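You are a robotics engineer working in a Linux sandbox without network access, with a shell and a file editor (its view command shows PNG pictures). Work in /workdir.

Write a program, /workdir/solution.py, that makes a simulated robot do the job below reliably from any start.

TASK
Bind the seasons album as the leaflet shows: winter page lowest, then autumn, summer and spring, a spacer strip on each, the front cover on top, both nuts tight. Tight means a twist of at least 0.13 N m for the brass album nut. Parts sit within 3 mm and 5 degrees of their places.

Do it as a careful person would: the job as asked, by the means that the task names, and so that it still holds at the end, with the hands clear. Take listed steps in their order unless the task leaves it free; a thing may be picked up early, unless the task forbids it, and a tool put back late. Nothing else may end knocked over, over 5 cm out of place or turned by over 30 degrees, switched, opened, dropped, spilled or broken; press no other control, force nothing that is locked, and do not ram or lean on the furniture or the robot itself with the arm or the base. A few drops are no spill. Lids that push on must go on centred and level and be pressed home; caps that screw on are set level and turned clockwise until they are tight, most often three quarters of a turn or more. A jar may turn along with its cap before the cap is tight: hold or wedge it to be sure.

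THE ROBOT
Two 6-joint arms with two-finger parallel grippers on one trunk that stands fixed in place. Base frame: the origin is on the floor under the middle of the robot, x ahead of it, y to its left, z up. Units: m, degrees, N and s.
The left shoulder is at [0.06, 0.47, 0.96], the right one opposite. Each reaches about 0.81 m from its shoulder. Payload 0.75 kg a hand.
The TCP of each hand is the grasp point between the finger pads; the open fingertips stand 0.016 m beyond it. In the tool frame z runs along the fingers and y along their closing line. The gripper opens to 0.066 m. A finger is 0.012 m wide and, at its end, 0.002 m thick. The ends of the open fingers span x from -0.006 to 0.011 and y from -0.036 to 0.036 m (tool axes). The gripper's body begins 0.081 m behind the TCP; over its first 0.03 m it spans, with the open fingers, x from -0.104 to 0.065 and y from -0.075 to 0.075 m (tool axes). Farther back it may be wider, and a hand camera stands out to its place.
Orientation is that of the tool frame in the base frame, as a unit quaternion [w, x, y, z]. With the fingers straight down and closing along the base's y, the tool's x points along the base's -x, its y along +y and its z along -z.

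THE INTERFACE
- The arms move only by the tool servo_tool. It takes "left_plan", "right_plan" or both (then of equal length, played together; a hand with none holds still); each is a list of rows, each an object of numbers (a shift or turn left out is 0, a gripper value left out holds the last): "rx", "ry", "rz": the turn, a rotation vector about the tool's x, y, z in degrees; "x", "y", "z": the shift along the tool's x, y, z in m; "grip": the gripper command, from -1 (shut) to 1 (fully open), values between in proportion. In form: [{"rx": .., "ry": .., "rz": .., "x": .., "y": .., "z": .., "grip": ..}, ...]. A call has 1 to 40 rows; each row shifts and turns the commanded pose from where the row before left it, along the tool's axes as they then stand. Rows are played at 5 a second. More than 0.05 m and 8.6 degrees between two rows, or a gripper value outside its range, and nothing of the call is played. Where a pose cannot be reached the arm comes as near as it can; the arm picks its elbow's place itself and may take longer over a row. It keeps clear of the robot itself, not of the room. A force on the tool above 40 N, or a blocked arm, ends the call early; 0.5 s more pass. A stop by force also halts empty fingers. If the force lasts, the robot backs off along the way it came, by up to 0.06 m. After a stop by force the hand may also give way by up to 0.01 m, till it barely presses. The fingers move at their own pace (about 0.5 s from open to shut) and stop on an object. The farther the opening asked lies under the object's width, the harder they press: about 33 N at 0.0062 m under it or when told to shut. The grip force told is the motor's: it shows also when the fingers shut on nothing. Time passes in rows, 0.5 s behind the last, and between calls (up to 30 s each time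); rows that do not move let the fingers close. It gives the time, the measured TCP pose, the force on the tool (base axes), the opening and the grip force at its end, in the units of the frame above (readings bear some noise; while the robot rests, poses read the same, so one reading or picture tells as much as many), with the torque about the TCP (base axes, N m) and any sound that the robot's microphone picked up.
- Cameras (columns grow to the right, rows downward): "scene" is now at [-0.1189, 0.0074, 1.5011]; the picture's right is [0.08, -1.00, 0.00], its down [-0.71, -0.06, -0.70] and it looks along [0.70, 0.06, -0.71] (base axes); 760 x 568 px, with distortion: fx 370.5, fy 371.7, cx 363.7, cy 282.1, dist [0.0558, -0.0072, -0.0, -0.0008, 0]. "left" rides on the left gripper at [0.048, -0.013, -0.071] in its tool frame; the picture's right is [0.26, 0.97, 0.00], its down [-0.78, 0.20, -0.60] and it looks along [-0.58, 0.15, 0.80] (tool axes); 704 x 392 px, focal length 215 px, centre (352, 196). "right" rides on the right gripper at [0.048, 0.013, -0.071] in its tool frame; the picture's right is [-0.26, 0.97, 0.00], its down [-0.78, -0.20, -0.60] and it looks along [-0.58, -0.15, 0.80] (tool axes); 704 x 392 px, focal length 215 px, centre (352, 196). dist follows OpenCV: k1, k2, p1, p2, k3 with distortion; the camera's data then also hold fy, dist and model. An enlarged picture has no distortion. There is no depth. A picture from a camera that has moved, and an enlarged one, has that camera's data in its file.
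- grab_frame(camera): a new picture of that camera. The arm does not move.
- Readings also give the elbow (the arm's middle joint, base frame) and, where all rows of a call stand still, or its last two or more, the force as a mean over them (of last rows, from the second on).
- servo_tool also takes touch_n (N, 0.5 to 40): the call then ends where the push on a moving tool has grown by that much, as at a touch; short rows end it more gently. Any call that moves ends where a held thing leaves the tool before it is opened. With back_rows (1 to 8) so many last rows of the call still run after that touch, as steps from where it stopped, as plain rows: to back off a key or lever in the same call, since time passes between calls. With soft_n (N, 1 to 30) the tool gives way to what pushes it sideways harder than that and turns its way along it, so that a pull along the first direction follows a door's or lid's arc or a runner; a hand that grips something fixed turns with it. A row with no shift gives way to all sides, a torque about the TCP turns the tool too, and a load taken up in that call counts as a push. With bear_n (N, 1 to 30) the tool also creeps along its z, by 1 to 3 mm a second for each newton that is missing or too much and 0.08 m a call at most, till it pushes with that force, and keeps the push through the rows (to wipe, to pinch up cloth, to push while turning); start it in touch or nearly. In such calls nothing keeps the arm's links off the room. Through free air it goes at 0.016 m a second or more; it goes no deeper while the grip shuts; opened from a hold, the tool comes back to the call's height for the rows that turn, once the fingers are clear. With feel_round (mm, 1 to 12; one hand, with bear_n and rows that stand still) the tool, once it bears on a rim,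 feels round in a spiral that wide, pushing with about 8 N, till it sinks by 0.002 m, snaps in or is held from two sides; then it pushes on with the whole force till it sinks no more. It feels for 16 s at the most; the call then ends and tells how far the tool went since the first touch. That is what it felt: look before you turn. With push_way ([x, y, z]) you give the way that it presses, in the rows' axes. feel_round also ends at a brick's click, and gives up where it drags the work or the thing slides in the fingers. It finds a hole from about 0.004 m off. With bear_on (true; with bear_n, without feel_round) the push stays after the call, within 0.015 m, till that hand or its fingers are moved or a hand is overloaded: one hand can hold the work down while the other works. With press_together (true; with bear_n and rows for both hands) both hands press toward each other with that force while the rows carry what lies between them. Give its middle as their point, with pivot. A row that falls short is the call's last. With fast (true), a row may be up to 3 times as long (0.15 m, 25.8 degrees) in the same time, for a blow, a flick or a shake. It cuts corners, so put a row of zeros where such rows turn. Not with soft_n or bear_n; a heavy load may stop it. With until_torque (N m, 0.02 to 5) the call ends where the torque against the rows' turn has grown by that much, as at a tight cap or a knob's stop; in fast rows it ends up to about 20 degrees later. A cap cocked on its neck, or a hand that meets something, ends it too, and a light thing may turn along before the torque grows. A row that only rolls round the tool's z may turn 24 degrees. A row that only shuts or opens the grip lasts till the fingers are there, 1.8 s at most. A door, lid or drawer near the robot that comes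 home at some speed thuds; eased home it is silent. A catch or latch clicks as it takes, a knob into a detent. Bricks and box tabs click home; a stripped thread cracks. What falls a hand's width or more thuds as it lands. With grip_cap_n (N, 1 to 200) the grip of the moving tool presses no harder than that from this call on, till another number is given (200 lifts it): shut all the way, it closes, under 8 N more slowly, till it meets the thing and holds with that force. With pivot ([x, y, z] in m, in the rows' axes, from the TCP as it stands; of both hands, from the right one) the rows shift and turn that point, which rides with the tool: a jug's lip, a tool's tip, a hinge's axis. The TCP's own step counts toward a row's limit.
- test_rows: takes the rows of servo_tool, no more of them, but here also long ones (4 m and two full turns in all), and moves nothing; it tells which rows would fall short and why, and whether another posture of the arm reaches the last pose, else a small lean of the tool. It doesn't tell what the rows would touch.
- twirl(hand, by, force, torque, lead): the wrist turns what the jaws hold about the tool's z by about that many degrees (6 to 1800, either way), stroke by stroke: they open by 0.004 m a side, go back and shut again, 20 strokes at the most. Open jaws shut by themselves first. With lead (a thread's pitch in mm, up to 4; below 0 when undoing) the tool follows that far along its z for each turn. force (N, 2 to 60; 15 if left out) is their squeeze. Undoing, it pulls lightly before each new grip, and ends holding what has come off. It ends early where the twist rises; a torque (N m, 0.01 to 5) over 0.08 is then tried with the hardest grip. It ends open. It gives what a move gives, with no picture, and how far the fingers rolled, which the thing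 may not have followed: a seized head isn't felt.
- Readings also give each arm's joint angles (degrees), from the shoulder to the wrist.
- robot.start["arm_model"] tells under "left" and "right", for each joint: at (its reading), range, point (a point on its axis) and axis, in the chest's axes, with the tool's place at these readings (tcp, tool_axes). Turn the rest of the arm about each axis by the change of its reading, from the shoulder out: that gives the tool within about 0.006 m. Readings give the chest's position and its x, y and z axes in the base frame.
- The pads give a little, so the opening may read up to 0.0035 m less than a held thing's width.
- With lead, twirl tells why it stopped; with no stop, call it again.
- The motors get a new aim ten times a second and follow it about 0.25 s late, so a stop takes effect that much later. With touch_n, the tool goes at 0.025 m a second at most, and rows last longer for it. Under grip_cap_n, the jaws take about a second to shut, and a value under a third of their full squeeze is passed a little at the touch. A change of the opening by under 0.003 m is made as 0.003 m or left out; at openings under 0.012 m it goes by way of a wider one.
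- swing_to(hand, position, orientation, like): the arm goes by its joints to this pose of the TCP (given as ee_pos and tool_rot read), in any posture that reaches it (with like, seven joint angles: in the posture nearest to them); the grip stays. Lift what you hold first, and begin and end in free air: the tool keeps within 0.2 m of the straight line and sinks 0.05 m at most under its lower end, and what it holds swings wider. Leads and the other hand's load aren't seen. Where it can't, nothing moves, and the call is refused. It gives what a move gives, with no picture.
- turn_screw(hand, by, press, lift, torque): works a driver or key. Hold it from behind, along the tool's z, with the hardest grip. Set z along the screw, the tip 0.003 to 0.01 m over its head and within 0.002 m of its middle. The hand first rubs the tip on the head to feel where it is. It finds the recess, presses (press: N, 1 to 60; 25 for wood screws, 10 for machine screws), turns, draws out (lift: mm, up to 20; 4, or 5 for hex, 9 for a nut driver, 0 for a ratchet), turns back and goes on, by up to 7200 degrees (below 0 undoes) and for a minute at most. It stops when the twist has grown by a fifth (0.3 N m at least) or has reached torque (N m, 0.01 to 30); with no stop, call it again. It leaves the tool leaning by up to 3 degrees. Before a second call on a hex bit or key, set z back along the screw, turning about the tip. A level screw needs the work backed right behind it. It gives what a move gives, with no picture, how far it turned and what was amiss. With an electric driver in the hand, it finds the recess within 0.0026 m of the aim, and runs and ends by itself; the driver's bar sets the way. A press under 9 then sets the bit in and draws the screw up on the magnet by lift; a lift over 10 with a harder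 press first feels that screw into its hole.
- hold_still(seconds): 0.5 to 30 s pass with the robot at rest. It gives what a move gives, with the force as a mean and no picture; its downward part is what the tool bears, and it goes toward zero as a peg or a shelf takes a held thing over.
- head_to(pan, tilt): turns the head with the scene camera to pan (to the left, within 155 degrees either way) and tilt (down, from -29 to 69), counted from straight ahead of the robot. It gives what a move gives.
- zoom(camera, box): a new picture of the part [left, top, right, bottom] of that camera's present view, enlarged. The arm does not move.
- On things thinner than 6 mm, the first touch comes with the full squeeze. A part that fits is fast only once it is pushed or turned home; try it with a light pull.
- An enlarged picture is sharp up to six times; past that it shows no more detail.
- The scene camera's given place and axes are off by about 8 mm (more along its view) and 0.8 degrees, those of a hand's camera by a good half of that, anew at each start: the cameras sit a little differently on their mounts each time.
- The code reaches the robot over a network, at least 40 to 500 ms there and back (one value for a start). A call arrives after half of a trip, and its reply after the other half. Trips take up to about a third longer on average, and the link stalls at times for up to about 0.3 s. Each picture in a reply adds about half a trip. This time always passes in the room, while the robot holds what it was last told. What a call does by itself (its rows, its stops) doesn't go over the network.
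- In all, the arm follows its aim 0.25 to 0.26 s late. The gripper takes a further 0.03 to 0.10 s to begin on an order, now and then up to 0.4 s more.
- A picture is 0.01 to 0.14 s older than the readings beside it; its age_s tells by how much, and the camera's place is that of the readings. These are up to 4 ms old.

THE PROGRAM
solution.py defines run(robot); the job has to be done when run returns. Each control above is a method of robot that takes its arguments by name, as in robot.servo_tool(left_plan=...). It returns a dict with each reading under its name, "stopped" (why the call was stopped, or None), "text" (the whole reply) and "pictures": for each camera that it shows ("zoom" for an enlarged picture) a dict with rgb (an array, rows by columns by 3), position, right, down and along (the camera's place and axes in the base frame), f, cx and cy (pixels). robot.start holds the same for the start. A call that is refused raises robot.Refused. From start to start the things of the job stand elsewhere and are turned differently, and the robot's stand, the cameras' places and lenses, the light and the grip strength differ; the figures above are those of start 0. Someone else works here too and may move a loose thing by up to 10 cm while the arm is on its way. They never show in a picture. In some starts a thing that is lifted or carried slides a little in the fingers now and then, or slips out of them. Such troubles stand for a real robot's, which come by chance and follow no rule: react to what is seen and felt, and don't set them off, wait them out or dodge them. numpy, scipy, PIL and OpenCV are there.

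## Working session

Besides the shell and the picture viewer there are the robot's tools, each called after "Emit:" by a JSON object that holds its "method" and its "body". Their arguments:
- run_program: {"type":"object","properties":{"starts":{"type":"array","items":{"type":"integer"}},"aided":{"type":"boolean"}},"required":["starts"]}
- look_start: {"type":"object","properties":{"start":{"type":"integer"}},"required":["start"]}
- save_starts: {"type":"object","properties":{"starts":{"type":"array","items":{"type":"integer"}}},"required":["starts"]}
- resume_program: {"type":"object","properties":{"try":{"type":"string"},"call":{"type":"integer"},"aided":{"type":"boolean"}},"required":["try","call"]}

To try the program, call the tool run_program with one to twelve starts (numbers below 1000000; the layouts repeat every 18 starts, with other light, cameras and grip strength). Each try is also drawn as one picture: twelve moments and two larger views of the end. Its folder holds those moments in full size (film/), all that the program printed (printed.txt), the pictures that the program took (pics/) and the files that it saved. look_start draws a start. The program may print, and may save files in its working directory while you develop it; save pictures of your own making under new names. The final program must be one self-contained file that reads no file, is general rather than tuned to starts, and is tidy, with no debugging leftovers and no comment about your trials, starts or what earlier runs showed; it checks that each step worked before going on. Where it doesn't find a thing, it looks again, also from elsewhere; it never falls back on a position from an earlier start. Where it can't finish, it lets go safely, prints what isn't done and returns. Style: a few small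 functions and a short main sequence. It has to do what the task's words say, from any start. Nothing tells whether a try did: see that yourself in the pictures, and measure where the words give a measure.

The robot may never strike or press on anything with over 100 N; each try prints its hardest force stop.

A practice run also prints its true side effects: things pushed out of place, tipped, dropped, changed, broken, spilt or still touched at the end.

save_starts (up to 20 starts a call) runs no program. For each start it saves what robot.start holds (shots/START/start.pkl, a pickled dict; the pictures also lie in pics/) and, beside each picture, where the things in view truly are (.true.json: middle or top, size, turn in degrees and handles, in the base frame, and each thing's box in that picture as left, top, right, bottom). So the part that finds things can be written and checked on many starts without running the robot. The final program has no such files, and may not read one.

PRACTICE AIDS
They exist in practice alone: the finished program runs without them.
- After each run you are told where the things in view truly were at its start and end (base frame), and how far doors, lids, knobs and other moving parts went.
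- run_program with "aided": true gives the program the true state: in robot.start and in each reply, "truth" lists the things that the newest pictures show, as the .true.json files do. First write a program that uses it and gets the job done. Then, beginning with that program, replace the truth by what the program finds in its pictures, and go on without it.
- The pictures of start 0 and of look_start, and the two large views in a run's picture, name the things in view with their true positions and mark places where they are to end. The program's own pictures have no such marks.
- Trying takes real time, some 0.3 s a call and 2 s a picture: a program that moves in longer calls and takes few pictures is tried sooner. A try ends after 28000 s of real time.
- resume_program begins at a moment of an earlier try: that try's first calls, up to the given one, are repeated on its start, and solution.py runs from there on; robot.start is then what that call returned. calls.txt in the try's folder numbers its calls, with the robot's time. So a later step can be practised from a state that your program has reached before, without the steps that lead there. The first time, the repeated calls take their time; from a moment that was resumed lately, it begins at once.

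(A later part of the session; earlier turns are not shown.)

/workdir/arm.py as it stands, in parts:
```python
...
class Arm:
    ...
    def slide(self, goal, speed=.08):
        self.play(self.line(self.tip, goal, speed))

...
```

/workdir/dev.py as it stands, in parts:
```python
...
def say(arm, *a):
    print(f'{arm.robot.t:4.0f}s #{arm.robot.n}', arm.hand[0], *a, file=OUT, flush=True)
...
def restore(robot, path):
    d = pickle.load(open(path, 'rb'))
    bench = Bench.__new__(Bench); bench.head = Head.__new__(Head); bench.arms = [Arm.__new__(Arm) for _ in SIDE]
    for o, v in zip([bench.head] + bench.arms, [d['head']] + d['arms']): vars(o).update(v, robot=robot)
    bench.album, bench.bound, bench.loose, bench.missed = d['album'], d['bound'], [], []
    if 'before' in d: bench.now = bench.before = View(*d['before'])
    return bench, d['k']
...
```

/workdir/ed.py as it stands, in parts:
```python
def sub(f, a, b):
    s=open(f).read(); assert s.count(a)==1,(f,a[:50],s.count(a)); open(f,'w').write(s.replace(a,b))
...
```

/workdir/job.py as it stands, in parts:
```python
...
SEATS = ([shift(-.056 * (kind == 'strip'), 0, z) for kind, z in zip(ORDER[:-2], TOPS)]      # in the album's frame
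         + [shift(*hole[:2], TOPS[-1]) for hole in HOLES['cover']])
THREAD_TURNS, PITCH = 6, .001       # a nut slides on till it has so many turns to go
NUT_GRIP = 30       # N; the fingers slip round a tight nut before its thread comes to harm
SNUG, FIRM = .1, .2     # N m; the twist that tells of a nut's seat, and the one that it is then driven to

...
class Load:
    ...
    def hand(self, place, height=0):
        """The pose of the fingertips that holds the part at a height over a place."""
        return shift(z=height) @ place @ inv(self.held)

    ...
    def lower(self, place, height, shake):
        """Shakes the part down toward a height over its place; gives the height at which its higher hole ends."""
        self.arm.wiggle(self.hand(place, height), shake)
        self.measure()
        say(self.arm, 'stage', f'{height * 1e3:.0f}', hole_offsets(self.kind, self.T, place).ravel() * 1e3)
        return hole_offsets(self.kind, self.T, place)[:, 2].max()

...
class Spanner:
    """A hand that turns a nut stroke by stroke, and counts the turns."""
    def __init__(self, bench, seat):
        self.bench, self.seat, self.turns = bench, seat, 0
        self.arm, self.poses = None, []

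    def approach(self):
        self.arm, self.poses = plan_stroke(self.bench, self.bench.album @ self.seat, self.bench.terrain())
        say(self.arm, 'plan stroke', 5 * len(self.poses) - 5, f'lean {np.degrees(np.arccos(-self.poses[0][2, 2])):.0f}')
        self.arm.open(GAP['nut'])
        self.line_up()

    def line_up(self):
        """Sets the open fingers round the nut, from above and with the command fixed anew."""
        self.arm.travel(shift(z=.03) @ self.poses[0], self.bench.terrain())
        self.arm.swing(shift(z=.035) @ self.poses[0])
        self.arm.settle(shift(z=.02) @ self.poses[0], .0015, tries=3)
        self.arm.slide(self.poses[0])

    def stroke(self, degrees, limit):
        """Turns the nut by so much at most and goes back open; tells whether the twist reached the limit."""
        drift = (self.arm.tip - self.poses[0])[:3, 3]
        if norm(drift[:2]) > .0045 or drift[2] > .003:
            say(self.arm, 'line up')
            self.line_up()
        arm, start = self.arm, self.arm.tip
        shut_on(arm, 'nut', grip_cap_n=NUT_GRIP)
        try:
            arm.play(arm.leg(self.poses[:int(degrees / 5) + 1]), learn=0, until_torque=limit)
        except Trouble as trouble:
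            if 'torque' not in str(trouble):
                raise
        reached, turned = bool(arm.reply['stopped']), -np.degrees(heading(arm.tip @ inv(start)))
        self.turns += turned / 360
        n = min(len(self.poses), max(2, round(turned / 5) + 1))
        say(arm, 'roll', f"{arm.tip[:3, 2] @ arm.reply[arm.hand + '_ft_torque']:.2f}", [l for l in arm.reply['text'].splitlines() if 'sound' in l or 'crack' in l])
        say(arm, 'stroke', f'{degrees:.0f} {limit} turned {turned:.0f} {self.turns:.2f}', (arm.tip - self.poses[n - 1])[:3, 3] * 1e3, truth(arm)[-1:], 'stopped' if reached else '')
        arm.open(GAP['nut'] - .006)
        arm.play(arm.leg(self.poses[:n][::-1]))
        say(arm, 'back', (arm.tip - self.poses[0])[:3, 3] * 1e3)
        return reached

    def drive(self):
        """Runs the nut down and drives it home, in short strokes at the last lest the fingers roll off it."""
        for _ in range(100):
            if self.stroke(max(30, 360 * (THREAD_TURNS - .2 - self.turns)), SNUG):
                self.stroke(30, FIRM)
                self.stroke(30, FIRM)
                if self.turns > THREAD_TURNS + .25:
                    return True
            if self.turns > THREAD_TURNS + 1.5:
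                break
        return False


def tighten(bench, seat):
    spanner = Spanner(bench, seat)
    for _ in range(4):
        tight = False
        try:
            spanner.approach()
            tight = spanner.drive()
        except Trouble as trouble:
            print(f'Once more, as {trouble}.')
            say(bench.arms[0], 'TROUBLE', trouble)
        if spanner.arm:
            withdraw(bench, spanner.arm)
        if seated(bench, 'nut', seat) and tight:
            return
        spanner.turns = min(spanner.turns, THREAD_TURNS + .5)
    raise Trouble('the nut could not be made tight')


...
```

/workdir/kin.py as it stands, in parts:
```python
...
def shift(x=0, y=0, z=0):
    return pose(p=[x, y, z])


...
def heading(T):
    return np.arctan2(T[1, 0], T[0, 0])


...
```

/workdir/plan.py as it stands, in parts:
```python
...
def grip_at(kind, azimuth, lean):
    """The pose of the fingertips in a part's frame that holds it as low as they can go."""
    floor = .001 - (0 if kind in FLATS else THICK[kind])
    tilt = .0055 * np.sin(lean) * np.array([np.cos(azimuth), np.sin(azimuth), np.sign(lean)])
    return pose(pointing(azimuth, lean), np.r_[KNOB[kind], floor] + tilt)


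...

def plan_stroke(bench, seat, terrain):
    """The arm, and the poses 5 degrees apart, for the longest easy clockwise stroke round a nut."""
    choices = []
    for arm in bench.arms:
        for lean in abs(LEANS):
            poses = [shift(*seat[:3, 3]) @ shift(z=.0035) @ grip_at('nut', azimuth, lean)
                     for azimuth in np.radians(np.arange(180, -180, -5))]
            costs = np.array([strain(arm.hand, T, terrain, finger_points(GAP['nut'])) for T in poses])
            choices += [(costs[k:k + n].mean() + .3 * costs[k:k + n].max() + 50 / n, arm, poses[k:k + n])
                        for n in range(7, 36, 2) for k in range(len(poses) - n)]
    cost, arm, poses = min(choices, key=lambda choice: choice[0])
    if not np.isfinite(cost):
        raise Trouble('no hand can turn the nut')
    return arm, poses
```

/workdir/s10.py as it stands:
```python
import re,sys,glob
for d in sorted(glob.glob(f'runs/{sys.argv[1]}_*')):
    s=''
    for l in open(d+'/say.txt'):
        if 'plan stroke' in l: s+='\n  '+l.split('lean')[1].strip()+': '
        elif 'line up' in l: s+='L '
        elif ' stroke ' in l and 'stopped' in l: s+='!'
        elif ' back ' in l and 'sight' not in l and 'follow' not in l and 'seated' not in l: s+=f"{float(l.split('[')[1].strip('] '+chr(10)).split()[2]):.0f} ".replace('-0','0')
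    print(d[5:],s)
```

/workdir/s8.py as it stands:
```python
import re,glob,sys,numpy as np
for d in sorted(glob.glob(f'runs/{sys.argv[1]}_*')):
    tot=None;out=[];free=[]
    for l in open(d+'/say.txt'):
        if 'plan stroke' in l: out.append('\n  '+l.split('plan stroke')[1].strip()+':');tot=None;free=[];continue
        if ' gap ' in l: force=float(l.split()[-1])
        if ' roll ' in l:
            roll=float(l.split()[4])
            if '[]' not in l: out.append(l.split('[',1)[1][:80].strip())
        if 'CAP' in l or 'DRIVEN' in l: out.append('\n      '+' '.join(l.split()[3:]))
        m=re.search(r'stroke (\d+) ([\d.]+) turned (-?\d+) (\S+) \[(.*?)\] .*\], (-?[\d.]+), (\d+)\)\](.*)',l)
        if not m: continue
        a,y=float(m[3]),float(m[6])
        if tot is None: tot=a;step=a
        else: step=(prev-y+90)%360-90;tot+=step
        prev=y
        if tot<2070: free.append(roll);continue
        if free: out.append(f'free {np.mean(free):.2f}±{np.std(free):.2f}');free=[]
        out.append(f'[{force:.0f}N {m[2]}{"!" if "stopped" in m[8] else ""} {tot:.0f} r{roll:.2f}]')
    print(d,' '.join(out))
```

```bash
cd /workdir; cp job.py old/job_041.py; cat > _e.py <<'EOF'
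from ed import *
sub('job.py', """SNUG, FIRM = .1, .2     # N m; the twist that tells of a nut's seat, and the one that it is then driven to""",
"""SNUG, FIRM = .1, .3     # N m; the twist that tells of a nut's seat, and the most that it is then driven with""")
sub('job.py', """        if norm(drift[:2]) > .0045 or drift[2] > .003:
            say(self.arm, 'line up')
            self.line_up()
""", """        if self.halted or norm(drift[:2]) > .0045 or abs(drift[2]) > .0025:     # the hand sinks after a stop
            say(self.arm, 'line up')
            self.line_up()
""")
sub('job.py', """        self.arm, self.poses = None, []
""", """        self.arm, self.poses, self.halted = None, [], False
""")
sub('job.py', """        self.arm.slide(self.poses[0])

""", """        self.arm.slide(self.poses[0])
        self.halted = False

""")
sub('job.py', """        reached, turned = bool(arm.reply['stopped']), -np.degrees(heading(arm.tip @ inv(start)))
""", """        self.halted, turned = bool(arm.reply['stopped']), -np.degrees(heading(arm.tip @ inv(start)))
""")
sub('job.py', "'stopped' if reached else ''", "'stopped' if self.halted else ''")
sub('job.py', "        return reached\n", "        return self.halted\n")
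sub('job.py', """                self.stroke(30, FIRM)
                self.stroke(30, FIRM)
                if self.turns > THREAD_TURNS + .25:
                    return True
            if self.turns > THREAD_TURNS + 1.5:
""", """                for _ in range(4):
                    self.stroke(30, FIRM)
                if self.turns > THREAD_TURNS + .6:
                    return True
            if self.turns > THREAD_TURNS + 2:
""")
EOF
python3 _e.py; cat > exp5.py <<'EOF'
AIDED = True
_drive = Spanner.drive
def drive(self):
    ok = _drive(self)
    say(self.arm, 'DRIVEN', ok)
    for limit in (.13, .13, 1, 1, 1):
        self.stroke(30, limit)
    return ok
Spanner.drive = drive
EOF
./mk.sh kin.py dev.py vis.py arm.py cal.py plan.py job.py exp5.py; sed -n '/^class Spanner/,/^def run/p' job.py
```

```text
1348 solution.py
class Spanner:
    """A hand that turns a nut stroke by stroke, and counts the turns."""

    def __init__(self, bench, seat):
        self.bench, self.seat, self.turns = bench, seat, 0
        self.arm, self.poses, self.halted = None, [], False

    def approach(self):
        self.arm, self.poses = plan_stroke(self.bench, self.bench.album @ self.seat, self.bench.terrain())
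        say(self.arm, 'plan stroke', 5 * len(self.poses) - 5, f'lean {np.degrees(np.arccos(-self.poses[0][2, 2])):.0f}')
        self.arm.open(GAP['nut'])
        self.line_up()

    def line_up(self):
        """Sets the open fingers round the nut, from above and with the command fixed anew."""
        self.arm.travel(shift(z=.03) @ self.poses[0], self.bench.terrain())
        self.arm.swing(shift(z=.035) @ self.poses[0])
        self.arm.settle(shift(z=.02) @ self.poses[0], .0015, tries=3)
        self.arm.slide(self.poses[0])
        self.halted = False

    def stroke(self, degrees, limit):
        """Turns the nut by so much at most and goes back open; tells whether the twist reached the limit."""
        drift = (self.arm.tip - self.poses[0])[:3, 3]
        if self.halted or norm(drift[:2]) > .0045 or abs(drift[2]) > .0025:     # the hand sinks after a stop
            say(self.arm, 'line up')
            self.line_up()
        arm, start = self.arm, self.arm.tip
        shut_on(arm, 'nut', grip_cap_n=NUT_GRIP)
        try:
            arm.play(arm.leg(self.poses[:int(degrees / 5) + 1]), learn=0, until_torque=limit)
        except Trouble as trouble:
            if 'torque' not in str(trouble):
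                raise
        self.halted, turned = bool(arm.reply['stopped']), -np.degrees(heading(arm.tip @ inv(start)))
        self.turns += turned / 360
        n = min(len(self.poses), max(2, round(turned / 5) + 1))
        say(arm, 'roll', f"{arm.tip[:3, 2] @ arm.reply[arm.hand + '_ft_torque']:.2f}", [l for l in arm.reply['text'].splitlines() if 'sound' in l or 'crack' in l])
        say(arm, 'stroke', f'{degrees:.0f} {limit} turned {turned:.0f} {self.turns:.2f}', (arm.tip - self.poses[n - 1])[:3, 3] * 1e3, truth(arm)[-1:], 'stopped' if self.halted else '')
        arm.open(GAP['nut'] - .006)
        arm.play(arm.leg(self.poses[:n][::-1]))
        say(arm, 'back', (arm.tip - self.poses[0])[:3, 3] * 1e3)
        return self.halted

    def drive(self):
        """Runs the nut down and drives it home, in short strokes at the last lest the fingers roll off it."""
        for _ in range(100):
            if self.stroke(max(30, 360 * (THREAD_TURNS - .2 - self.turns)), SNUG):
                for _ in range(4):
                    self.stroke(30, FIRM)
                if self.turns > THREAD_TURNS + .6:
                    return True
            if self.turns > THREAD_TURNS + 2:
                break
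        return False


def tighten(bench, seat):
    spanner = Spanner(bench, seat)
    for _ in range(4):
        tight = False
        try:
            spanner.approach()
            tight = spanner.drive()
        except Trouble as trouble:
            print(f'Once more, as {trouble}.')
            say(bench.arms[0], 'TROUBLE', trouble)
        if spanner.arm:
            withdraw(bench, spanner.arm)
        if seated(bench, 'nut', seat) and tight:
            return
        spanner.turns = min(spanner.turns, THREAD_TURNS + .5)
    raise Trouble('the nut could not be made tight')


def run(robot):
```

Emit:
{"method": "run_program", "body": {"starts": [162,166,165], "aided": true}}

```text
start 162: the program ran to its end; ended at 2110 s after 1053 calls; force stops 0; side effects: none; picture: runs/042_start162/film.png
truly, at the start (base frame, m): winter page middle [0.494, 0.385, 0.763], turned -90.0 degrees; spacer strip middle [0.606, -0.085, 0.753], turned -90.0 degrees; autumn page middle [0.606, 0.22, 0.763], turned -90.0 degrees; spacer strip middle [0.606, -0.14, 0.753], turned -90.0 degrees; summer page middle [0.606, 0.385, 0.763], turned -90.0 degrees; spacer strip middle [0.606, -0.195, 0.753], turned -90.0 degrees; spring page middle [0.494, -0.12, 0.763], turned -90.0 degrees; spacer strip middle [0.606, -0.25, 0.753], turned -90.0 degrees; album front cover middle [0.477, 0.161, 0.763], turned 97.0 degrees; brass album nut middle [0.504, -0.24, 0.754], turned -90.0 degrees; brass album nut middle [0.492, -0.288, 0.754], turned 77.0 degrees; half-made scrapbook page middle [0.54, -0.645, 0.74], its own corners [[0.456, -0.58, 0.74], [0.474, -0.729, 0.74], [0.623, -0.711, 0.74], [0.605, -0.562, 0.74]], 100% lying open; album board middle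 [0.546, 0.05, 0.748], turned -90.0 degrees; album back cover middle [0.606, 0.05, 0.782], turned -90.0 degrees; flat card middle [0.709, -0.59, 0.8], turned 0.0 degrees; flat card middle [0.731, -0.59, 0.8], turned 0.0 degrees
truly, at the end (base frame, m): winter page middle [0.607, 0.049, 0.759], turned -90.0 degrees; spacer strip middle [0.608, 0.105, 0.796], turned -90.0 degrees; autumn page middle [0.607, 0.049, 0.771], turned -90.0 degrees; spacer strip middle [0.607, 0.106, 0.784], turned -90.0 degrees; summer page middle [0.607, 0.049, 0.783], turned -90.0 degrees; spacer strip middle [0.607, 0.105, 0.772], turned -90.0 degrees; spring page middle [0.607, 0.05, 0.795], turned -90.0 degrees; spacer strip middle [0.607, 0.105, 0.76], turned -90.0 degrees; album front cover middle [0.607, 0.05, 0.808], turned -90.0 degrees; brass album nut middle [0.637, 0.105, 0.81], turned -8.0 degrees; brass album nut middle [0.577, 0.106, 0.81], turned 140.0 degrees; half-made scrapbook page middle [0.54, -0.645, 0.74], its own corners [[0.456, -0.58, 0.74], [0.474, -0.729, 0.74], [0.623, -0.711, 0.74], [0.605, -0.562, 0.74]], 100% lying open; card offcut middle [0.475, 0.74, 0.741], turned -125.0 degrees
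The album is bound.

start 166: the program ran to its end; ended at 2069 s after 1110 calls; force stops 0; side effects: none; picture: runs/042_start166/film.png
truly, at the start (base frame, m): winter page middle [0.444, 0.285, 0.763], turned -90.0 degrees; spacer strip middle [0.556, -0.185, 0.753], turned -90.0 degrees; autumn page middle [0.556, 0.12, 0.763], turned -90.0 degrees; spacer strip middle [0.556, -0.24, 0.753], turned -90.0 degrees; summer page middle [0.556, 0.285, 0.763], turned -90.0 degrees; spacer strip middle [0.556, -0.295, 0.753], turned -90.0 degrees; spring page middle [0.444, -0.22, 0.763], turned -90.0 degrees; spacer strip middle [0.556, -0.35, 0.753], turned -90.0 degrees; album front cover middle [0.444, 0.12, 0.764], turned -90.0 degrees; brass album nut middle [0.436, -0.344, 0.754], turned 14.0 degrees; brass album nut middle [0.454, -0.4, 0.754], turned -90.0 degrees; album board middle [0.496, -0.05, 0.748], turned -90.0 degrees; album back cover middle [0.556, -0.05, 0.782], turned -90.0 degrees; album leaflet middle [0.724, 0.01, 0.876], turned -90.0 degrees
truly, at the end (base frame, m): winter page middle [0.558, -0.05, 0.759], turned -90.0 degrees; spacer strip middle [0.557, 0.006, 0.796], turned -90.0 degrees; autumn page middle [0.558, -0.05, 0.771], turned -90.0 degrees; spacer strip middle [0.557, 0.006, 0.76], turned 90.0 degrees; summer page middle [0.558, -0.05, 0.783], turned -90.0 degrees; spacer strip middle [0.557, 0.006, 0.772], turned 90.0 degrees; spring page middle [0.558, -0.05, 0.795], turned -90.0 degrees; spacer strip middle [0.557, 0.006, 0.784], turned 90.0 degrees; album front cover middle [0.557, -0.05, 0.808], turned -90.0 degrees; brass album nut middle [0.527, 0.006, 0.81], turned 88.0 degrees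; brass album nut middle [0.587, 0.005, 0.81], turned -163.0 degrees; card offcut middle [0.425, 0.64, 0.741], turned -125.0 degrees; glitter jar middle [0.52, 0.66, 0.768], turned -80.0 degrees; chipboard tag middle [0.645, -0.52, 0.8], turned -90.0 degrees; glue bottle middle [0.6, 0.65, 0.8], turned -110.0 degrees; half-made scrapbook page middle [0.49, -0.745, 0.74], its own corners [[0.406, -0.68, 0.74], [0.425, -0.829, 0.74], [0.574, -0.81, 0.74], [0.555, -0.661, 0.74]], 100% lying open
Once more, as the strip is not where it should be.
Once more, as the strip is not where it should be.
Once more, as the fingers missed the strip.
Once more, as the left arm was stopped (stopped in row 8 (left hand): the held thing left the tool; the commanded pose is now the measured one).
The album is bound.

start 165: the program ran to its end; ended at 1517 s after 812 calls; force stops 0; side effects: none; picture: runs/042_start165/film.png
truly, at the start (base frame, m): winter page middle [0.394, 0.285, 0.763], turned -90.0 degrees; spacer strip middle [0.506, -0.185, 0.753], turned -90.0 degrees; autumn page middle [0.506, 0.12, 0.763], turned -90.0 degrees; spacer strip middle [0.506, -0.24, 0.753], turned -90.0 degrees; summer page middle [0.506, 0.285, 0.763], turned -90.0 degrees; spacer strip middle [0.506, -0.295, 0.753], turned -90.0 degrees; spring page middle [0.394, -0.22, 0.763], turned -90.0 degrees; spacer strip middle [0.506, -0.35, 0.753], turned -90.0 degrees; album front cover middle [0.394, 0.12, 0.764], turned -90.0 degrees; brass album nut middle [0.404, -0.34, 0.754], turned -90.0 degrees; brass album nut middle [0.404, -0.4, 0.754], turned -90.0 degrees; album board middle [0.446, -0.05, 0.748], turned -90.0 degrees; album back cover middle [0.506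, -0.05, 0.782], turned -90.0 degrees; album leaflet middle [0.674, 0.01, 0.876], turned -90.0 degrees; word stamp middle [0.62, -0.28, 0.777], turned -90.0 degrees; craft mat middle [0.67, -0.03, 0.741], turned -90.0 degrees
truly, at the end (base frame, m): winter page middle [0.506, -0.049, 0.759], turned -90.0 degrees; spacer strip middle [0.507, 0.007, 0.76], turned -90.0 degrees; autumn page middle [0.507, -0.049, 0.771], turned -90.0 degrees; spacer strip middle [0.507, 0.006, 0.772], turned -90.0 degrees; summer page middle [0.507, -0.05, 0.783], turned -90.0 degrees; spacer strip middle [0.507, 0.007, 0.796], turned -90.0 degrees; spring page middle [0.507, -0.05, 0.795], turned -90.0 degrees; spacer strip middle [0.507, 0.006, 0.784], turned 90.0 degrees; album front cover middle [0.507, -0.049, 0.808], turned -89.0 degrees; brass album nut middle [0.404, -0.34, 0.754], turned -90.0 degrees; brass album nut middle [0.536, 0.006, 0.81], turned -15.0 degrees; card offcut middle [0.375, 0.64, 0.741], turned -125.0 degrees; glitter jar middle [0.47, 0.66, 0.768], turned -80.0 degrees; chipboard tag middle [0.594, -0.52, 0.8], turned -90.0 degrees; glue bottle middle [0.55, 0.65, 0.8], turned -110.0 degrees; chipboard tag middle [0.616, -0.52, 0.8], turned -90.0 degrees
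Once more, as the fingers missed the strip.
Once more, as the strip is not where it should be.
Once more, as the strip is not where it should be.
Once more, as the right arm was stopped (stopped in row 6 (right hand): the held thing left the tool; the commanded pose is now the measured one).
Once more, as the right arm was stopped (stopped in row 3 (right hand): the held thing left the tool; the commanded pose is now the measured one).
Once more, as the fingers missed the nut.
Once more, as the right arm was stopped (stopped in row 5 (right hand): the held thing left the tool; the commanded pose is now the measured one).
Not finished, as the nut could not be made tight. Still to do: nut, nut.
```

```bash
cd /workdir; python3 s8.py 042; python3 s10.py 042; grep -n 'plan stroke' runs/042_start165/say.txt; awk '/plan stroke/{f=1} f' runs/042_start165/say.txt | grep -v ' roll ' | cut -c1-190 | tail -120
```

```text
runs/042_start162 
  80 lean 41: free 0.00±0.04 [24N 0.1 2086 r0.08] [24N 0.1 2116 r-0.01] [24N 0.1 2144 r0.01] [24N 0.1! 2166 r0.07] [24N 0.3 2191 r-0.20] [24N 0.3 2192 r-0.21] [24N 0.3 2192 r-0.10] [24N 0.3 2193 r-0.17] [24N 0.1! 2192 r0.03] [23N 0.3 2193 r-0.13] [24N 0.3 2194 r-0.14] [25N 0.3 2194 r-0.14] [24N 0.3 2194 r-0.21] 
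      DRIVEN True [25N 0.13! 2194 r0.08] [24N 0.13! 2194 r0.06] [24N 1 2200 r-0.01] [24N 1 2200 r-0.06] [24N 1 2200 r-0.01] 
  100 lean 28: free -0.04±0.03 [24N 0.1 2089 r0.01] [24N 0.1 2119 r0.04] [24N 0.1 2149 r-0.09] [24N 0.1! 2178 r0.01] [24N 0.3 2194 r-0.21] [24N 0.3 2203 r-0.13] [24N 0.3 2203 r-0.08] [24N 0.3 2203 r-0.03] [24N 0.1! 2203 r0.09] [24N 0.3 2204 r-0.11] [24N 0.3 2204 r-0.10] [24N 0.3 2204 r-0.11] [24N 0.3 2205 r-0.13] 
      DRIVEN True [24N 0.13! 2204 r0.11] [24N 0.13 2205 r-0.16] [24N 1 2206 r-0.11] [24N 1 2206 r-0.11] [24N 1 2206 r-0.15]
runs/042_start165 
  80 lean 35: free -0.03±0.04 [32N 0.1 2076 r-0.03] [32N 0.1 2106 r-0.13] [32N 0.1 2136 r0.07] [32N 0.1 2165 r-0.12] [32N 0.1! 2171 r0.07] [32N 0.3 2180 r-0.17] [32N 0.3 2188 r-0.02] 
  80 lean 35: 
      DRIVEN True 
  80 lean 35: 
  80 lean 35:
runs/042_start166 
  70 lean 46: free -0.00±0.06 [20N 0.1 2084 r0.01] [20N 0.1! 2111 r0.20] [20N 0.3 2140 r-0.02] [20N 0.3 2166 r-0.06] [20N 0.3 2176 r0.05] [20N 0.3 2182 r-0.08] [21N 0.1! 2182 r0.06] [20N 0.3 2182 r-0.04] [20N 0.3 2182 r-0.05] [20N 0.3 2182 r-0.00] [20N 0.3 2182 r-0.07] 
      DRIVEN True [20N 0.13 2183 r-0.08] [20N 0.13 2183 r-0.08] 
  70 lean 46: 
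      DRIVEN True 
  90 lean 35: 
      DRIVEN True
042_start162 
  41: 0 0 1 0 1 0 0 0 0 0 1 1 0 0 0 1 1 3 L -1 0 1 -2 1 1 -1 -1 0 0 !-3 L -1 1 0 -1 !-3 L -1 1 1 0 !-4 L !-3 L 0 0 0 
  28: 0 0 2 -1 -1 0 0 1 0 0 1 -2 0 0 0 1 -1 0 1 0 0 1 1 !-2 L -1 1 0 1 !-2 L -1 1 2 -1 !-4 L -1 -1 0 0 
042_start165 
  35: 0 0 0 0 0 -1 1 1 -1 0 0 -1 0 -1 0 -2 2 0 -1 -1 -1 1 1 1 1 0 1 -1 0 !-4 L -1 1 
  35: L 1 !-5 L 1 1 1 0 !-3 L 
  35: 
  35: !-5 L 1 !-4 L 
042_start166 
  46: 0 0 -1 0 1 0 0 0 0 -1 -1 -1 0 0 0 -1 0 -1 0 1 0 0 0 0 1 -2 -2 -1 -2 -2 -2 !-3 L 0 0 -2 -1 !-3 L 0 -1 0 1 1 2 
  46: -1 -1 !-4 L -1 -1 -1 -1 !-3 L !-4 L -1 -1 1 
  35: -1 -1 -1 0 -1 0 0 0 -1 0 0 0 0 0 0 0 0 0 0 0 0 -1 0 0 -1 !-3 L -1 -1 -1 -1 !-3 L 0 -2 0 0 0 !-3 L 1 -1 -1 
330: 960s #518 r plan stroke 80 lean 35
468:1312s #696 r plan stroke 80 lean 35
515:1423s #761 r plan stroke 80 lean 35
521:1445s #772 r plan stroke 80 lean 35
1156s #613 r stroke 734 0.1 turned 79 3.98 [1.22 0.12 1.99] [([0.536, 0.006, 0.812], 37.0, 0)] 
1161s #615 r back [-0.26 -0.42 -0.1 ]
1162s #616 r gap 0.0205 31.7
1167s #618 r stroke 655 0.1 turned 79 4.20 [0.77 0.43 0.26] [([0.537, 0.006, 0.812], -42.0, 0)] 
1172s #620 r back [ 0.02  0.14 -0.7 ]
1173s #621 r gap 0.0205 32.1
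1176s #623 r stroke 575 0.1 turned 80 4.42 [ 0.07  0.16 -0.32] [([0.536, 0.006, 0.811], -122.0, 0)] 
1181s #625 r back [ 1.17  1.56 -0.58]
1182s #626 r gap 0.0208 31.7
1187s #628 r stroke 495 0.1 turned 79 4.64 [ 1.69 -0.01 -0.61] [([0.536, 0.005, 0.811], 159.0, 0)] 
1192s #630 r back [ 0.38  0.46 -0.91]
1193s #631 r gap 0.0205 32.1
1198s #633 r stroke 416 0.1 turned 80 4.87 [ 1.17  0.18 -0.22] [([0.536, 0.006, 0.811], 80.0, 0)] 
1202s #635 r back [ 1.85 -0.34  1.12]
1204s #636 r gap 0.0205 31.7
1209s #638 r stroke 336 0.1 turned 80 5.09 [1.28 0.37 1.07] [([0.537, 0.006, 0.811], -2.0, 0)] 
1213s #640 r back [ 0.95 -0.74  0.95]
1214s #641 r gap 0.0208 31.7
1218s #643 r stroke 257 0.1 turned 80 5.31 [0.67 0.61 1.46] [([0.537, 0.006, 0.81], -81.0, 0)] 
1223s #645 r back [1.77 0.59 1.37]
1224s #646 r gap 0.0203 32.1
1229s #648 r stroke 177 0.1 turned 79 5.53 [1.66 0.93 1.61] [([0.537, 0.006, 0.81], -160.0, 0)] 
1234s #650 r back [1.71 0.87 0.92]
1235s #651 r gap 0.0205 32.0
1240s #653 r stroke 98 0.1 turned 79 5.75 [2.12 0.46 0.77] [([0.537, 0.006, 0.81], 117.0, 0)] 
1245s #655 r back [1.63 1.67 0.11]
1246s #656 r gap 0.0208 31.8
1249s #658 r stroke 30 0.1 turned 30 5.83 [1.29 1.81 0.3 ] [([0.537, 0.006, 0.81], 87.0, 0)] 
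1252s #660 r back [1.64 1.41 0.71]
1254s #661 r gap 0.0208 32.0
1258s #663 r stroke 30 0.1 turned 30 5.91 [1.24 1.21 1.66] [([0.537, 0.006, 0.81], 57.0, 0)] 
1261s #665 r back [ 1.16  0.91 -0.51]
1262s #666 r gap 0.0208 32.0
1266s #668 r stroke 30 0.1 turned 30 6.00 [ 1.13  1.06 -0.27] [([0.537, 0.006, 0.81], 28.0, 0)] 
1270s #670 r back [ 2.17  0.13 -0.26]
1271s #671 r gap 0.0208 31.7
1273s #673 r stroke 30 0.1 turned 18 6.05 [-0.41  1.88  1.27] [([0.536, 0.006, 0.81], 22.0, 0)] stopped
1276s #675 r back [-0.79  0.3  -3.82]
1276s #675 r line up
1282s #678 r settle [0.09 0.53 0.67]
1285s #680 r gap 0.0208 32.4
1287s #682 r stroke 30 0.3 turned 29 6.13 [ 0.22 -0.07 -1.98] [([0.537, 0.006, 0.81], 13.0, 0)] 
1291s #684 r back [-1.72  0.76 -0.55]
1292s #685 r gap 0.0205 32.0
1295s #687 r stroke 30 0.3 turned 30 6.21 [ 0.62  0.38 -0.37] [([0.537, 0.006, 0.81], 5.0, 0)] 
1298s #689 r back [-1.22 -0.68  0.77]
1299s #690 r gap 0.0203 32.1
1302s #691 l TROUBLE the right arm was stopped (stopped in row 6 (right hand): the held thing left the tool; the commanded pose is now the measured one)
1312s #696 l follow cover 0.59 [0.62 0.8  0.62 0.45] False
1312s #696 l seated nut 0.45 True [-0.3   0.9   0.   -0.01  0.   -0.  ]
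1312s #696 r plan stroke 80 lean 35
1322s #700 r settle [-1.79 -0.36 -2.52]
1325s #701 r settle [-0.24 -0.38 -2.81]
1327s #702 r settle [ 1.06 -0.31 -0.54]
1328s #703 r line up
1334s #706 r settle [-0.17 -0.38 -4.1 ]
1337s #707 r settle [1.26 0.31 5.69]
1339s #708 r settle [-1.2   1.19 -2.46]
1342s #710 r gap 0.0205 32.0
1344s #712 r stroke 30 0.1 turned 30 6.29 [-0.26 -1.31 -3.48] [([0.537, 0.006, 0.81], -9.0, 0)] 
1348s #714 r back [-1.27  1.45  0.92]
1349s #715 r gap 0.0205 32.1
1350s #717 r stroke 30 0.1 turned 1 6.30 [-0.86  0.75  1.93] [([0.536, 0.006, 0.81], -8.0, 0)] stopped
1353s #719 r back [-1.39  0.38 -4.92]
1353s #719 r line up
1359s #722 r settle [0.27 0.2  2.58]
1361s #723 r settle [-1.13  0.47 -1.93]
1363s #724 r settle [-0.62 -0.95  0.5 ]
1366s #726 r gap 0.0208 32.1
1370s #728 r stroke 30 0.3 turned 30 6.38 [ 0.01 -0.6  -2.77] [([0.537, 0.006, 0.81], -9.0, 0)] 
1373s #730 r back [0.45 1.12 1.4 ]
1374s #731 r gap 0.0205 32.3
1377s #733 r stroke 30 0.3 turned 30 6.46 [1.06 0.54 2.88] [([0.537, 0.006, 0.81], -9.0, 0)] 
1380s #735 r back [-0.97 -0.51  0.71]
1382s #736 r gap 0.0205 32.1
1385s #738 r stroke 30 0.3 turned 30 6.54 [ 0.02 -0.56  1.04] [([0.537, 0.006, 0.81], -9.0, 0)] 
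1389s #740 r back [-0.39  0.79  1.05]
1390s #741 r gap 0.0205 31.2
1394s #743 r stroke 30 0.3 turned 29 6.63 [0.19 0.25 1.43] [([0.537, 0.007, 0.81], -9.0, 0)] 
1397s #745 r back [-1.06  0.25  0.14]
1397s #745 r DRIVEN True
1398s #746 r gap 0.0205 31.6
1400s #748 r stroke 30 0.13 turned 22 6.69 [-0.78 -0.41  1.12] [([0.536, 0.006, 0.81], -9.0, 0)] stopped
1403s #750 r back [-1.39 -0.13 -2.79]
1403s #750 r line up
1409s #753 r settle [-0.63 -0.29 -2.01]
1412s #755 r gap 0.0205 32.4
1414s #756 l TROUBLE the right arm was stopped (stopped in row 3 (right hand): the held thing left the tool; the commanded pose is now the measured one)
1423s #761 l follow cover 0.60 [0.2  1.3  0.2  0.51] False
1423s #761 l seated nut 0.44 True [-0.87  0.66  0.   -0.02  0.    0.  ]
1423s #761 r plan stroke 80 lean 35
1433s #765 r settle [ 0.43 -0.82 -1.71]
1436s #767 r gap 0.0 24.8
1436s #767 l TROUBLE the fingers missed the nut
1445s #772 l follow cover 0.60 [0.58 0.75 0.58 0.03] False
1445s #772 l seated nut 0.46 True [-0.26  0.83  0.   -0.01  0.   -0.  ]
1445s #772 r plan stroke 80 lean 35
1456s #776 r settle [-0.73 -1.13 -2.22]
1458s #777 r settle [0.51 0.15 0.6 ]
1461s #779 r gap 0.0205 31.8
1462s #781 r stroke 30 0.1 turned 2 6.50 [-0.98  0.76  0.3 ] [([0.536, 0.006, 0.811], -9.0, 1)] stopped
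1464s #783 r back [-1.39 -0.32 -4.56]
1464s #783 r line up
1470s #786 r settle [ 1.26 -1.31  1.4 ]
1473s #787 r settle [ 0.05 -1.   -2.26]
1475s #788 r settle [ 0.21 -1.84  2.  ]
1478s #790 r gap 0.0208 32.3
1480s #792 r stroke 30 0.3 turned 30 6.59 [ 0.78  0.5  -3.19] [([0.537, 0.006, 0.81], -10.0, 0)] 
1484s #794 r back [-0.62  1.95  1.34]
1485s #795 r gap 0.0205 31.7
1488s #797 r stroke 30 0.3 turned 29 6.67 [0.93 1.   1.69] [([0.537, 0.006, 0.81], -16.0, 0)] stopped
1492s #799 r back [-2.71 -0.06 -3.76]
1492s #799 r line up
1498s #802 r settle [0.19 0.6  2.37]
1500s #803 r settle [-0.71 -1.47 -2.22]
1502s #804 r settle [ 0.64  0.28 -3.66]
1504s #806 r gap 0.0205 32.7
1507s #807 l TROUBLE the right arm was stopped (stopped in row 5 (right hand): the held thing left the tool; the commanded pose is now the measured one)
1517s #812 l follow cover 0.60 [-0.13  1.26 -0.14  0.41] False
1517s #812 l seated nut 0.45 True [-0.76  0.29 -0.   -0.01  0.    0.  ]
```

```bash
cd /workdir; grep -n -B14 -A6 'TROUBLE' runs/042_start166/say.txt | tail -40 | cut -c1-200; ls -la --time-style=full-iso runs/042_start16*/say.txt runs/041_start16*/say.txt; nproc; uptime
```

```text
236- 743s #397 r stage 3 [1.24 1.51 7.89 1.24 1.51 7.37]
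237- 746s #399 r sight spring 0.52 0.45 [-0.07 -0.1   0.07  0.04  0.09  0.15]
238- 746s #399 r stage -0 [0.83 0.86 2.84 0.83 0.85 2.54]
239- 755s #404 l follow summer 0.39 [11.04 -0.57 11.05  0.15] True
240- 755s #404 l seated spring 0.62 True [-0.24 -1.48 -0.09 -0.32  0.05 -0.44]
241- 755s #406 r plan strip 0.042 0.77 False [ 555.17 -183.37  756.74] tilt 0 yaw -90 0 lean 10 az 90
242- 763s #409 r sight strip 0.43 1.00 [10.22  1.24  1.18  1.83 -1.31 -0.23]
243- 763s #409 r located [10.14  1.25  1.21  1.74 -1.52 -0.23] 757.949912865224
244- 767s #411 r settle [-0.99  1.15 -1.5 ]
245- 771s #413 r settle [ 0.09 -0.08 -0.71]
246- 772s #414 r gap 0.0 16.0
247: 781s #418 l TROUBLE the fingers missed the strip
248- 781s #419 l follow spring 0.62 [-1.05  0.02 -1.05  0.47] False
249- 781s #419 l seated strip 0.35 False [-0.26 -1.47 -0.    0.03  0.   -0.36]
250- 781s #421 r plan strip 0.042 0.85 True [ 474.86 -230.19  756.72] tilt 0 yaw 86 90 lean 50 az -90
251- 790s #424 r sight strip 0.85 0.57 [-0.06 -0.23  0.36  0.13 -0.23 -0.2 ]
252- 790s #424 r located [-0.07 -0.15  0.06 -0.01 -0.   -0.07] 756.7771234065848
253- 794s #426 r settle [-1.17 -1.75 -1.24]
--
513-1419s #757 l gap 0.021 20.5
514-1422s #758 l roll -0.07 []
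515-1422s #759 l stroke 30 0.3 turned 30 6.67 [ 1.07 -0.11  1.01] [([0.587, 0.006, 0.81], -153.0, 0)] 
516-1426s #761 l back [0.59 0.72 1.08]
517-1426s #761 l DRIVEN True
518-1427s #762 l gap 0.021 20.0
519-1430s #763 l roll -0.08 []
520-1430s #764 l stroke 30 0.13 turned 29 6.75 [ 1.63 -0.49  1.15] [([0.587, 0.006, 0.81], -154.0, 0)] 
521-1434s #766 l back [-0.13 -0.2   1.4 ]
522-1434s #767 l gap 0.021 19.7
523-1437s #768 l roll -0.08 []
524-1437s #769 l stroke 30 0.13 turned 30 6.83 [ 0.95 -0.22  0.21] [([0.587, 0.006, 0.81], -154.0, 0)] 
525-1440s #771 l back [-0.53  0.12  1.59]
526-1441s #772 l gap 0.021 20.1
527:1444s #773 l TROUBLE the left arm was stopped (stopped in row 8 (left hand): the held thing left the tool; the commanded pose is now the measured one)
528-1454s #778 l follow cover 0.55 [ 0.53  0.08  0.53 -0.21] False
529-1454s #778 l seated nut 0.43 True [ 0.6   0.81  0.   -0.01 -0.   -0.  ]
530-1454s #778 l plan stroke 70 lean 46
531-1465s #782 l settle [ 0.58  0.5  -1.67]
532-1468s #784 l gap 0.021 19.9
533-1470s #785 l roll -0.14 []
-rw-r--r-- 1 agent agent 37312 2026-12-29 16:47:48.504212175 +0000 runs/041_start162/say.txt
-rw-r--r-- 1 agent agent 34639 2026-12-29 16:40:53.312199338 +0000 runs/041_start165/say.txt
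-rw-r--r-- 1 agent agent 40308 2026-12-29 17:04:24.216242961 +0000 runs/041_start166/say.txt
-rw-r--r-- 1 agent agent 38669 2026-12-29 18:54:53.156447921 +0000 runs/042_start162/say.txt
-rw-r--r-- 1 agent agent 29854 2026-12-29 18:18:02.116379558 +0000 runs/042_start165/say.txt
-rw-r--r-- 1 agent agent 41260 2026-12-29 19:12:33.116480693 +0000 runs/042_start166/say.txt
2
 19:13:51 up 12:14,  0 users,  load average: 0.01, 0.00, 0.00
```

```bash
cd /workdir; for r in 032 036 040 041 042; do for d in runs/${r}_*; do a=$(ls -tr --time-style=+%H:%M -l $d/pics | sed -n 2p | awk '{print $6}'); s=$(ls -tr --time-style=+%H:%M -l $d/state* | awk '{print $6}' | tr '\n' ' '); echo "$d $a | $s| $(stat -c %y $d/say.txt | cut -c12-16) $(tail -1 $d/say.txt | cut -c1-12)"; done; done
```

```text
runs/032_start101 00:00 | 07:17 07:20 07:23 07:27 07:35 07:40 07:44 07:46 07:50 07:53 08:32 09:13 | 09:13 1847s #931 l
runs/032_start107 00:00 | 07:17 07:19 07:23 07:26 07:31 07:34 07:39 07:42 07:50 07:55 08:27 08:46 | 08:46 1758s #798 l
runs/032_start109 00:00 | 07:16 07:20 07:23 07:26 07:31 07:33 07:39 07:43 07:47 07:50 08:25 08:53 | 08:53 1636s #741 l
runs/032_start110 00:00 | 07:16 07:20 07:24 07:27 07:30 07:33 07:40 07:43 07:46 07:49 08:25 08:57 | 08:57 1621s #700 l
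runs/032_start115 00:00 | 07:17 07:19 07:27 07:30 07:32 07:35 07:39 07:42 | 07:57 1396s #890 l
runs/032_start116 00:00 | 07:16 07:20 07:23 07:26 07:29 07:32 07:36 07:38 07:45 07:48 08:25 09:08 | 09:08 1630s #710 l
runs/032_start122 00:00 | 07:17 07:20 07:22 07:25 07:28 07:32 07:37 07:40 07:44 07:47 08:24 08:50 | 08:50 1684s #732 l
runs/032_start124 00:00 | 07:17 07:21 07:25 07:27 07:31 07:34 07:40 07:46 07:51 07:53 08:28 09:03 | 09:03 1776s #760 l
runs/032_start138 00:00 | 07:17 07:21 07:23 07:26 07:29 07:32 07:37 07:40 07:45 07:48 08:24 08:56 | 08:56 1686s #766 l
runs/032_start149 00:00 | 07:16 07:20 07:26 07:29 07:34 07:37 07:42 07:45 07:49 07:52 08:21 | 08:31 2033s #1077 
runs/032_start153 00:00 | 07:17 07:20 07:24 07:26 07:31 07:34 07:37 07:42 07:49 07:52 08:28 08:59 | 08:59 1703s #748 l
runs/032_start159 00:00 | 07:17 07:21 07:24 07:27 07:30 07:33 07:38 07:42 07:47 07:52 08:36 09:09 | 09:09 1823s #840 l
runs/036_start107 00:00 | 10:45 10:49 10:51 10:54 11:00 11:02 11:06 11:09 11:14 11:17 11:54 12:13 | 12:13 1729s #748 l
runs/036_start115 00:00 | 10:44 10:47 10:52 10:54 10:57 10:59 11:03 11:04 11:09 11:12 11:39 12:03 | 12:03 1557s #700 l
runs/036_start149 00:00 | 10:46 10:49 10:54 10:56 11:02 11:04 11:09 11:12 11:17 11:28 11:56 12:28 | 12:28 1979s #755 l
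runs/036_start159 00:00 | 10:46 10:49 10:52 10:54 10:57 10:59 11:02 11:05 11:08 11:12 11:50 12:20 | 12:20 1619s #724 l
runs/036_start160 00:00 | 10:44 10:48 10:52 10:53 10:56 10:57 11:02 11:04 11:08 11:11 11:42 12:04 | 12:04 1579s #742 l
runs/036_start161 00:00 | 10:46 10:48 10:51 10:53 10:55 10:58 11:01 11:04 11:07 11:09 11:39 11:58 | 11:58 1573s #694 l
runs/036_start162 00:00 | 10:45 10:48 10:51 10:53 10:56 10:59 11:03 11:07 11:12 11:15 11:52 12:12 | 12:12 1832s #827 l
runs/036_start163 00:00 | 10:44 10:49 10:54 10:56 11:01 11:04 11:08 11:11 11:15 11:17 11:49 12:14 | 12:14 1731s #771 l
runs/036_start164 00:00 | 10:46 10:49 10:53 10:56 10:59 11:02 11:06 11:11 11:17 11:19 11:48 12:25 | 12:25 1733s #736 l
runs/036_start165 00:00 | 10:45 10:49 10:50 10:53 10:56 11:00 11:03 11:05 11:08 11:11 11:40 12:11 | 12:11 1647s #776 l
runs/036_start166 00:00 | 10:46 10:49 10:52 10:55 10:59 11:02 11:05 11:08 11:12 11:14 11:55 12:30 | 12:30 1774s #851 l
runs/036_start167 00:00 | 10:46 10:49 10:51 10:54 10:57 11:00 11:07 11:11 11:17 11:22 11:54 12:30 | 12:30 1823s #700 l
runs/040_start107 00:00 | 13:24 13:26 13:28 13:31 13:35 13:37 13:40 13:43 13:54 14:00 14:37 15:01 | 15:01 1929s #969 l
runs/040_start9 00:00 | 13:24 13:26 13:29 13:31 13:34 13:35 13:44 13:46 13:50 13:55 14:30 14:54 | 14:54 1824s #935 l
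runs/041_start159 00:00 | 15:04 15:08 15:11 15:13 15:16 15:19 15:23 15:26 15:28 15:33 16:19 16:51 | 16:51 1810s #898 l
runs/041_start162 00:00 | 15:04 15:07 15:10 15:12 15:15 15:18 15:23 15:27 15:31 15:34 16:20 16:47 | 16:47 2005s #999 l
runs/041_start165 00:00 | 15:04 15:07 15:08 15:12 15:14 15:18 15:21 15:23 15:27 15:29 16:07 16:40 | 16:40 1766s #935 l
runs/041_start166 00:00 | 15:04 15:07 15:10 15:12 15:15 15:19 15:22 15:25 15:28 15:37 16:26 17:04 | 17:04 2024s #1073 
runs/042_start162 00:00 | 17:10 17:13 17:17 17:19 17:22 17:24 17:28 17:32 17:39 17:43 18:24 18:54 | 18:54 2110s #1053 
runs/042_start165 00:00 | 17:10 17:13 17:15 17:18 17:21 17:24 17:27 17:31 17:33 17:36 | 18:18 1517s #812 l
runs/042_start166 00:00 | 17:10 17:13 17:16 17:19 17:22 17:25 17:27 17:29 17:38 17:40 18:29 19:12 | 19:12 2069s #1110 
```

```bash
cd /workdir; cp job.py old/job_042.py; cp plan.py old/plan_042.py; cat > _e.py <<'EOF'
from ed import *
sub('plan.py', """            poses = [shift(*seat[:3, 3]) @ shift(z=.0035) @ grip_at('nut', azimuth, lean)
                     for azimuth in np.radians(np.arange(180, -180, -5))]
""", """            poses = [shift(*seat[:3, 3]) @ grip_at('nut', azimuth, lean) for azimuth in np.radians(np.arange(180, -180, -5))]
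""")
sub('job.py', """    def approach(self):
        self.arm, self.poses = plan_stroke(self.bench, self.bench.album @ self.seat, self.bench.terrain())
""", """    def approach(self, height):
        \"\"\"Brings the handier arm to the nut, so much higher than its lowest grip.\"\"\"
        self.arm, self.poses = plan_stroke(self.bench, shift(z=height) @ self.bench.album @ self.seat)
""")
sub('plan.py', "def plan_stroke(bench, seat, terrain):", "def plan_stroke(bench, seat):")
sub('plan.py', """round a nut.\"\"\"
    choices = []
""", """round a nut.\"\"\"
    terrain, choices = bench.terrain(), []
""")
sub('job.py', """    spanner = Spanner(bench, seat)
    for _ in range(4):
        tight = False
        try:
            spanner.approach()
""", """    \"\"\"Screws a nut home; where the fingers slip off it, they take it lower.\"\"\"
    spanner = Spanner(bench, seat)
    for height in 2 * (.002, .001, 0):
        tight = False
        try:
            spanner.approach(height)
""")
sub('job.py', "abs(drift[2]) > .0025:", "not -.0025 < drift[2] < .002:")
EOF
python3 _e.py; ./mk.sh kin.py dev.py vis.py arm.py cal.py plan.py job.py; mkdir -p /tmp/w; cp solution.py /tmp/w/sol.py; cat > /tmp/w/t.py <<'EOF'
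import glob,sys
from sol import *
import sol, __main__
sys.modules['solution']=sol
import pickle
for f in sorted(glob.glob('/workdir/runs/036_*/state10_*.pkl'))+sorted(glob.glob('/workdir/runs/036_*/state9_*.pkl')):
    bench,k=restore(None,f); out=[]
    for h in (.0035,.002,0):
        try:
            arm,poses=plan_stroke(bench, shift(z=h)@bench.album@SEATS[k]); out.append((arm.hand[0],5*len(poses)-5,round(float(np.degrees(np.arccos(-poses[0][2,2]))))))
        except Trouble as t: out.append('none')
    print(f.split('/')[-2],k,out,flush=True)
EOF
cd /tmp/w; time timeout 200 python3 t.py
```

```text
1340 solution.py
036_start107 10 [('l', 170, 0), ('l', 170, 0), ('l', 170, 0)]
036_start115 10 [('l', 170, 0), ('l', 170, 0), ('l', 170, 0)]
036_start149 10 [('l', 170, 0), ('l', 170, 0), ('l', 170, 0)]
036_start159 10 [('l', 140, 14), ('l', 140, 14), ('l', 140, 14)]
036_start160 10 [('l', 150, 14), ('l', 150, 14), ('l', 150, 14)]
036_start161 10 [('l', 170, 0), ('l', 170, 0), ('l', 170, 0)]
036_start162 10 [('l', 100, 28), ('l', 100, 28), ('l', 100, 28)]
036_start163 10 [('l', 140, 14), ('l', 140, 14), ('l', 140, 14)]
036_start164 10 [('l', 170, 0), ('l', 170, 0), ('l', 170, 0)]
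036_start165 10 [('r', 100, 28), ('r', 100, 28), ('r', 100, 28)]
036_start166 10 [('l', 90, 35), ('l', 90, 35), ('l', 90, 35)]
036_start167 10 [('l', 170, 0), ('l', 170, 0), ('l', 170, 0)]
036_start107 9 [('l', 150, 14), ('l', 150, 14), ('l', 150, 14)]
036_start115 9 [('l', 170, 10), ('l', 170, 10), ('l', 170, 10)]
036_start149 9 [('l', 170, 10), ('l', 170, 10), ('l', 170, 10)]
036_start159 9 [('l', 100, 28), ('l', 100, 28), ('l', 100, 28)]
036_start160 9 [('l', 110, 28), ('l', 110, 28), ('l', 110, 28)]
036_start161 9 [('l', 150, 14), ('l', 150, 14), ('l', 150, 14)]
036_start162 9 [('l', 80, 41), ('l', 80, 41), ('l', 80, 41)]
036_start163 9 [('l', 100, 28), ('l', 100, 28), ('l', 100, 28)]
036_start164 9 [('l', 140, 14), ('l', 140, 14), ('l', 140, 14)]
036_start165 9 [('r', 80, 35), ('r', 80, 35), ('r', 80, 35)]
036_start166 9 [('l', 60, 41), ('l', 60, 41), ('l', 60, 41)]
036_start167 9 [('l', 170, 10), ('l', 170, 10), ('l', 170, 10)]
real	0m21.971s
user	0m21.879s
sys	0m0.228s
```

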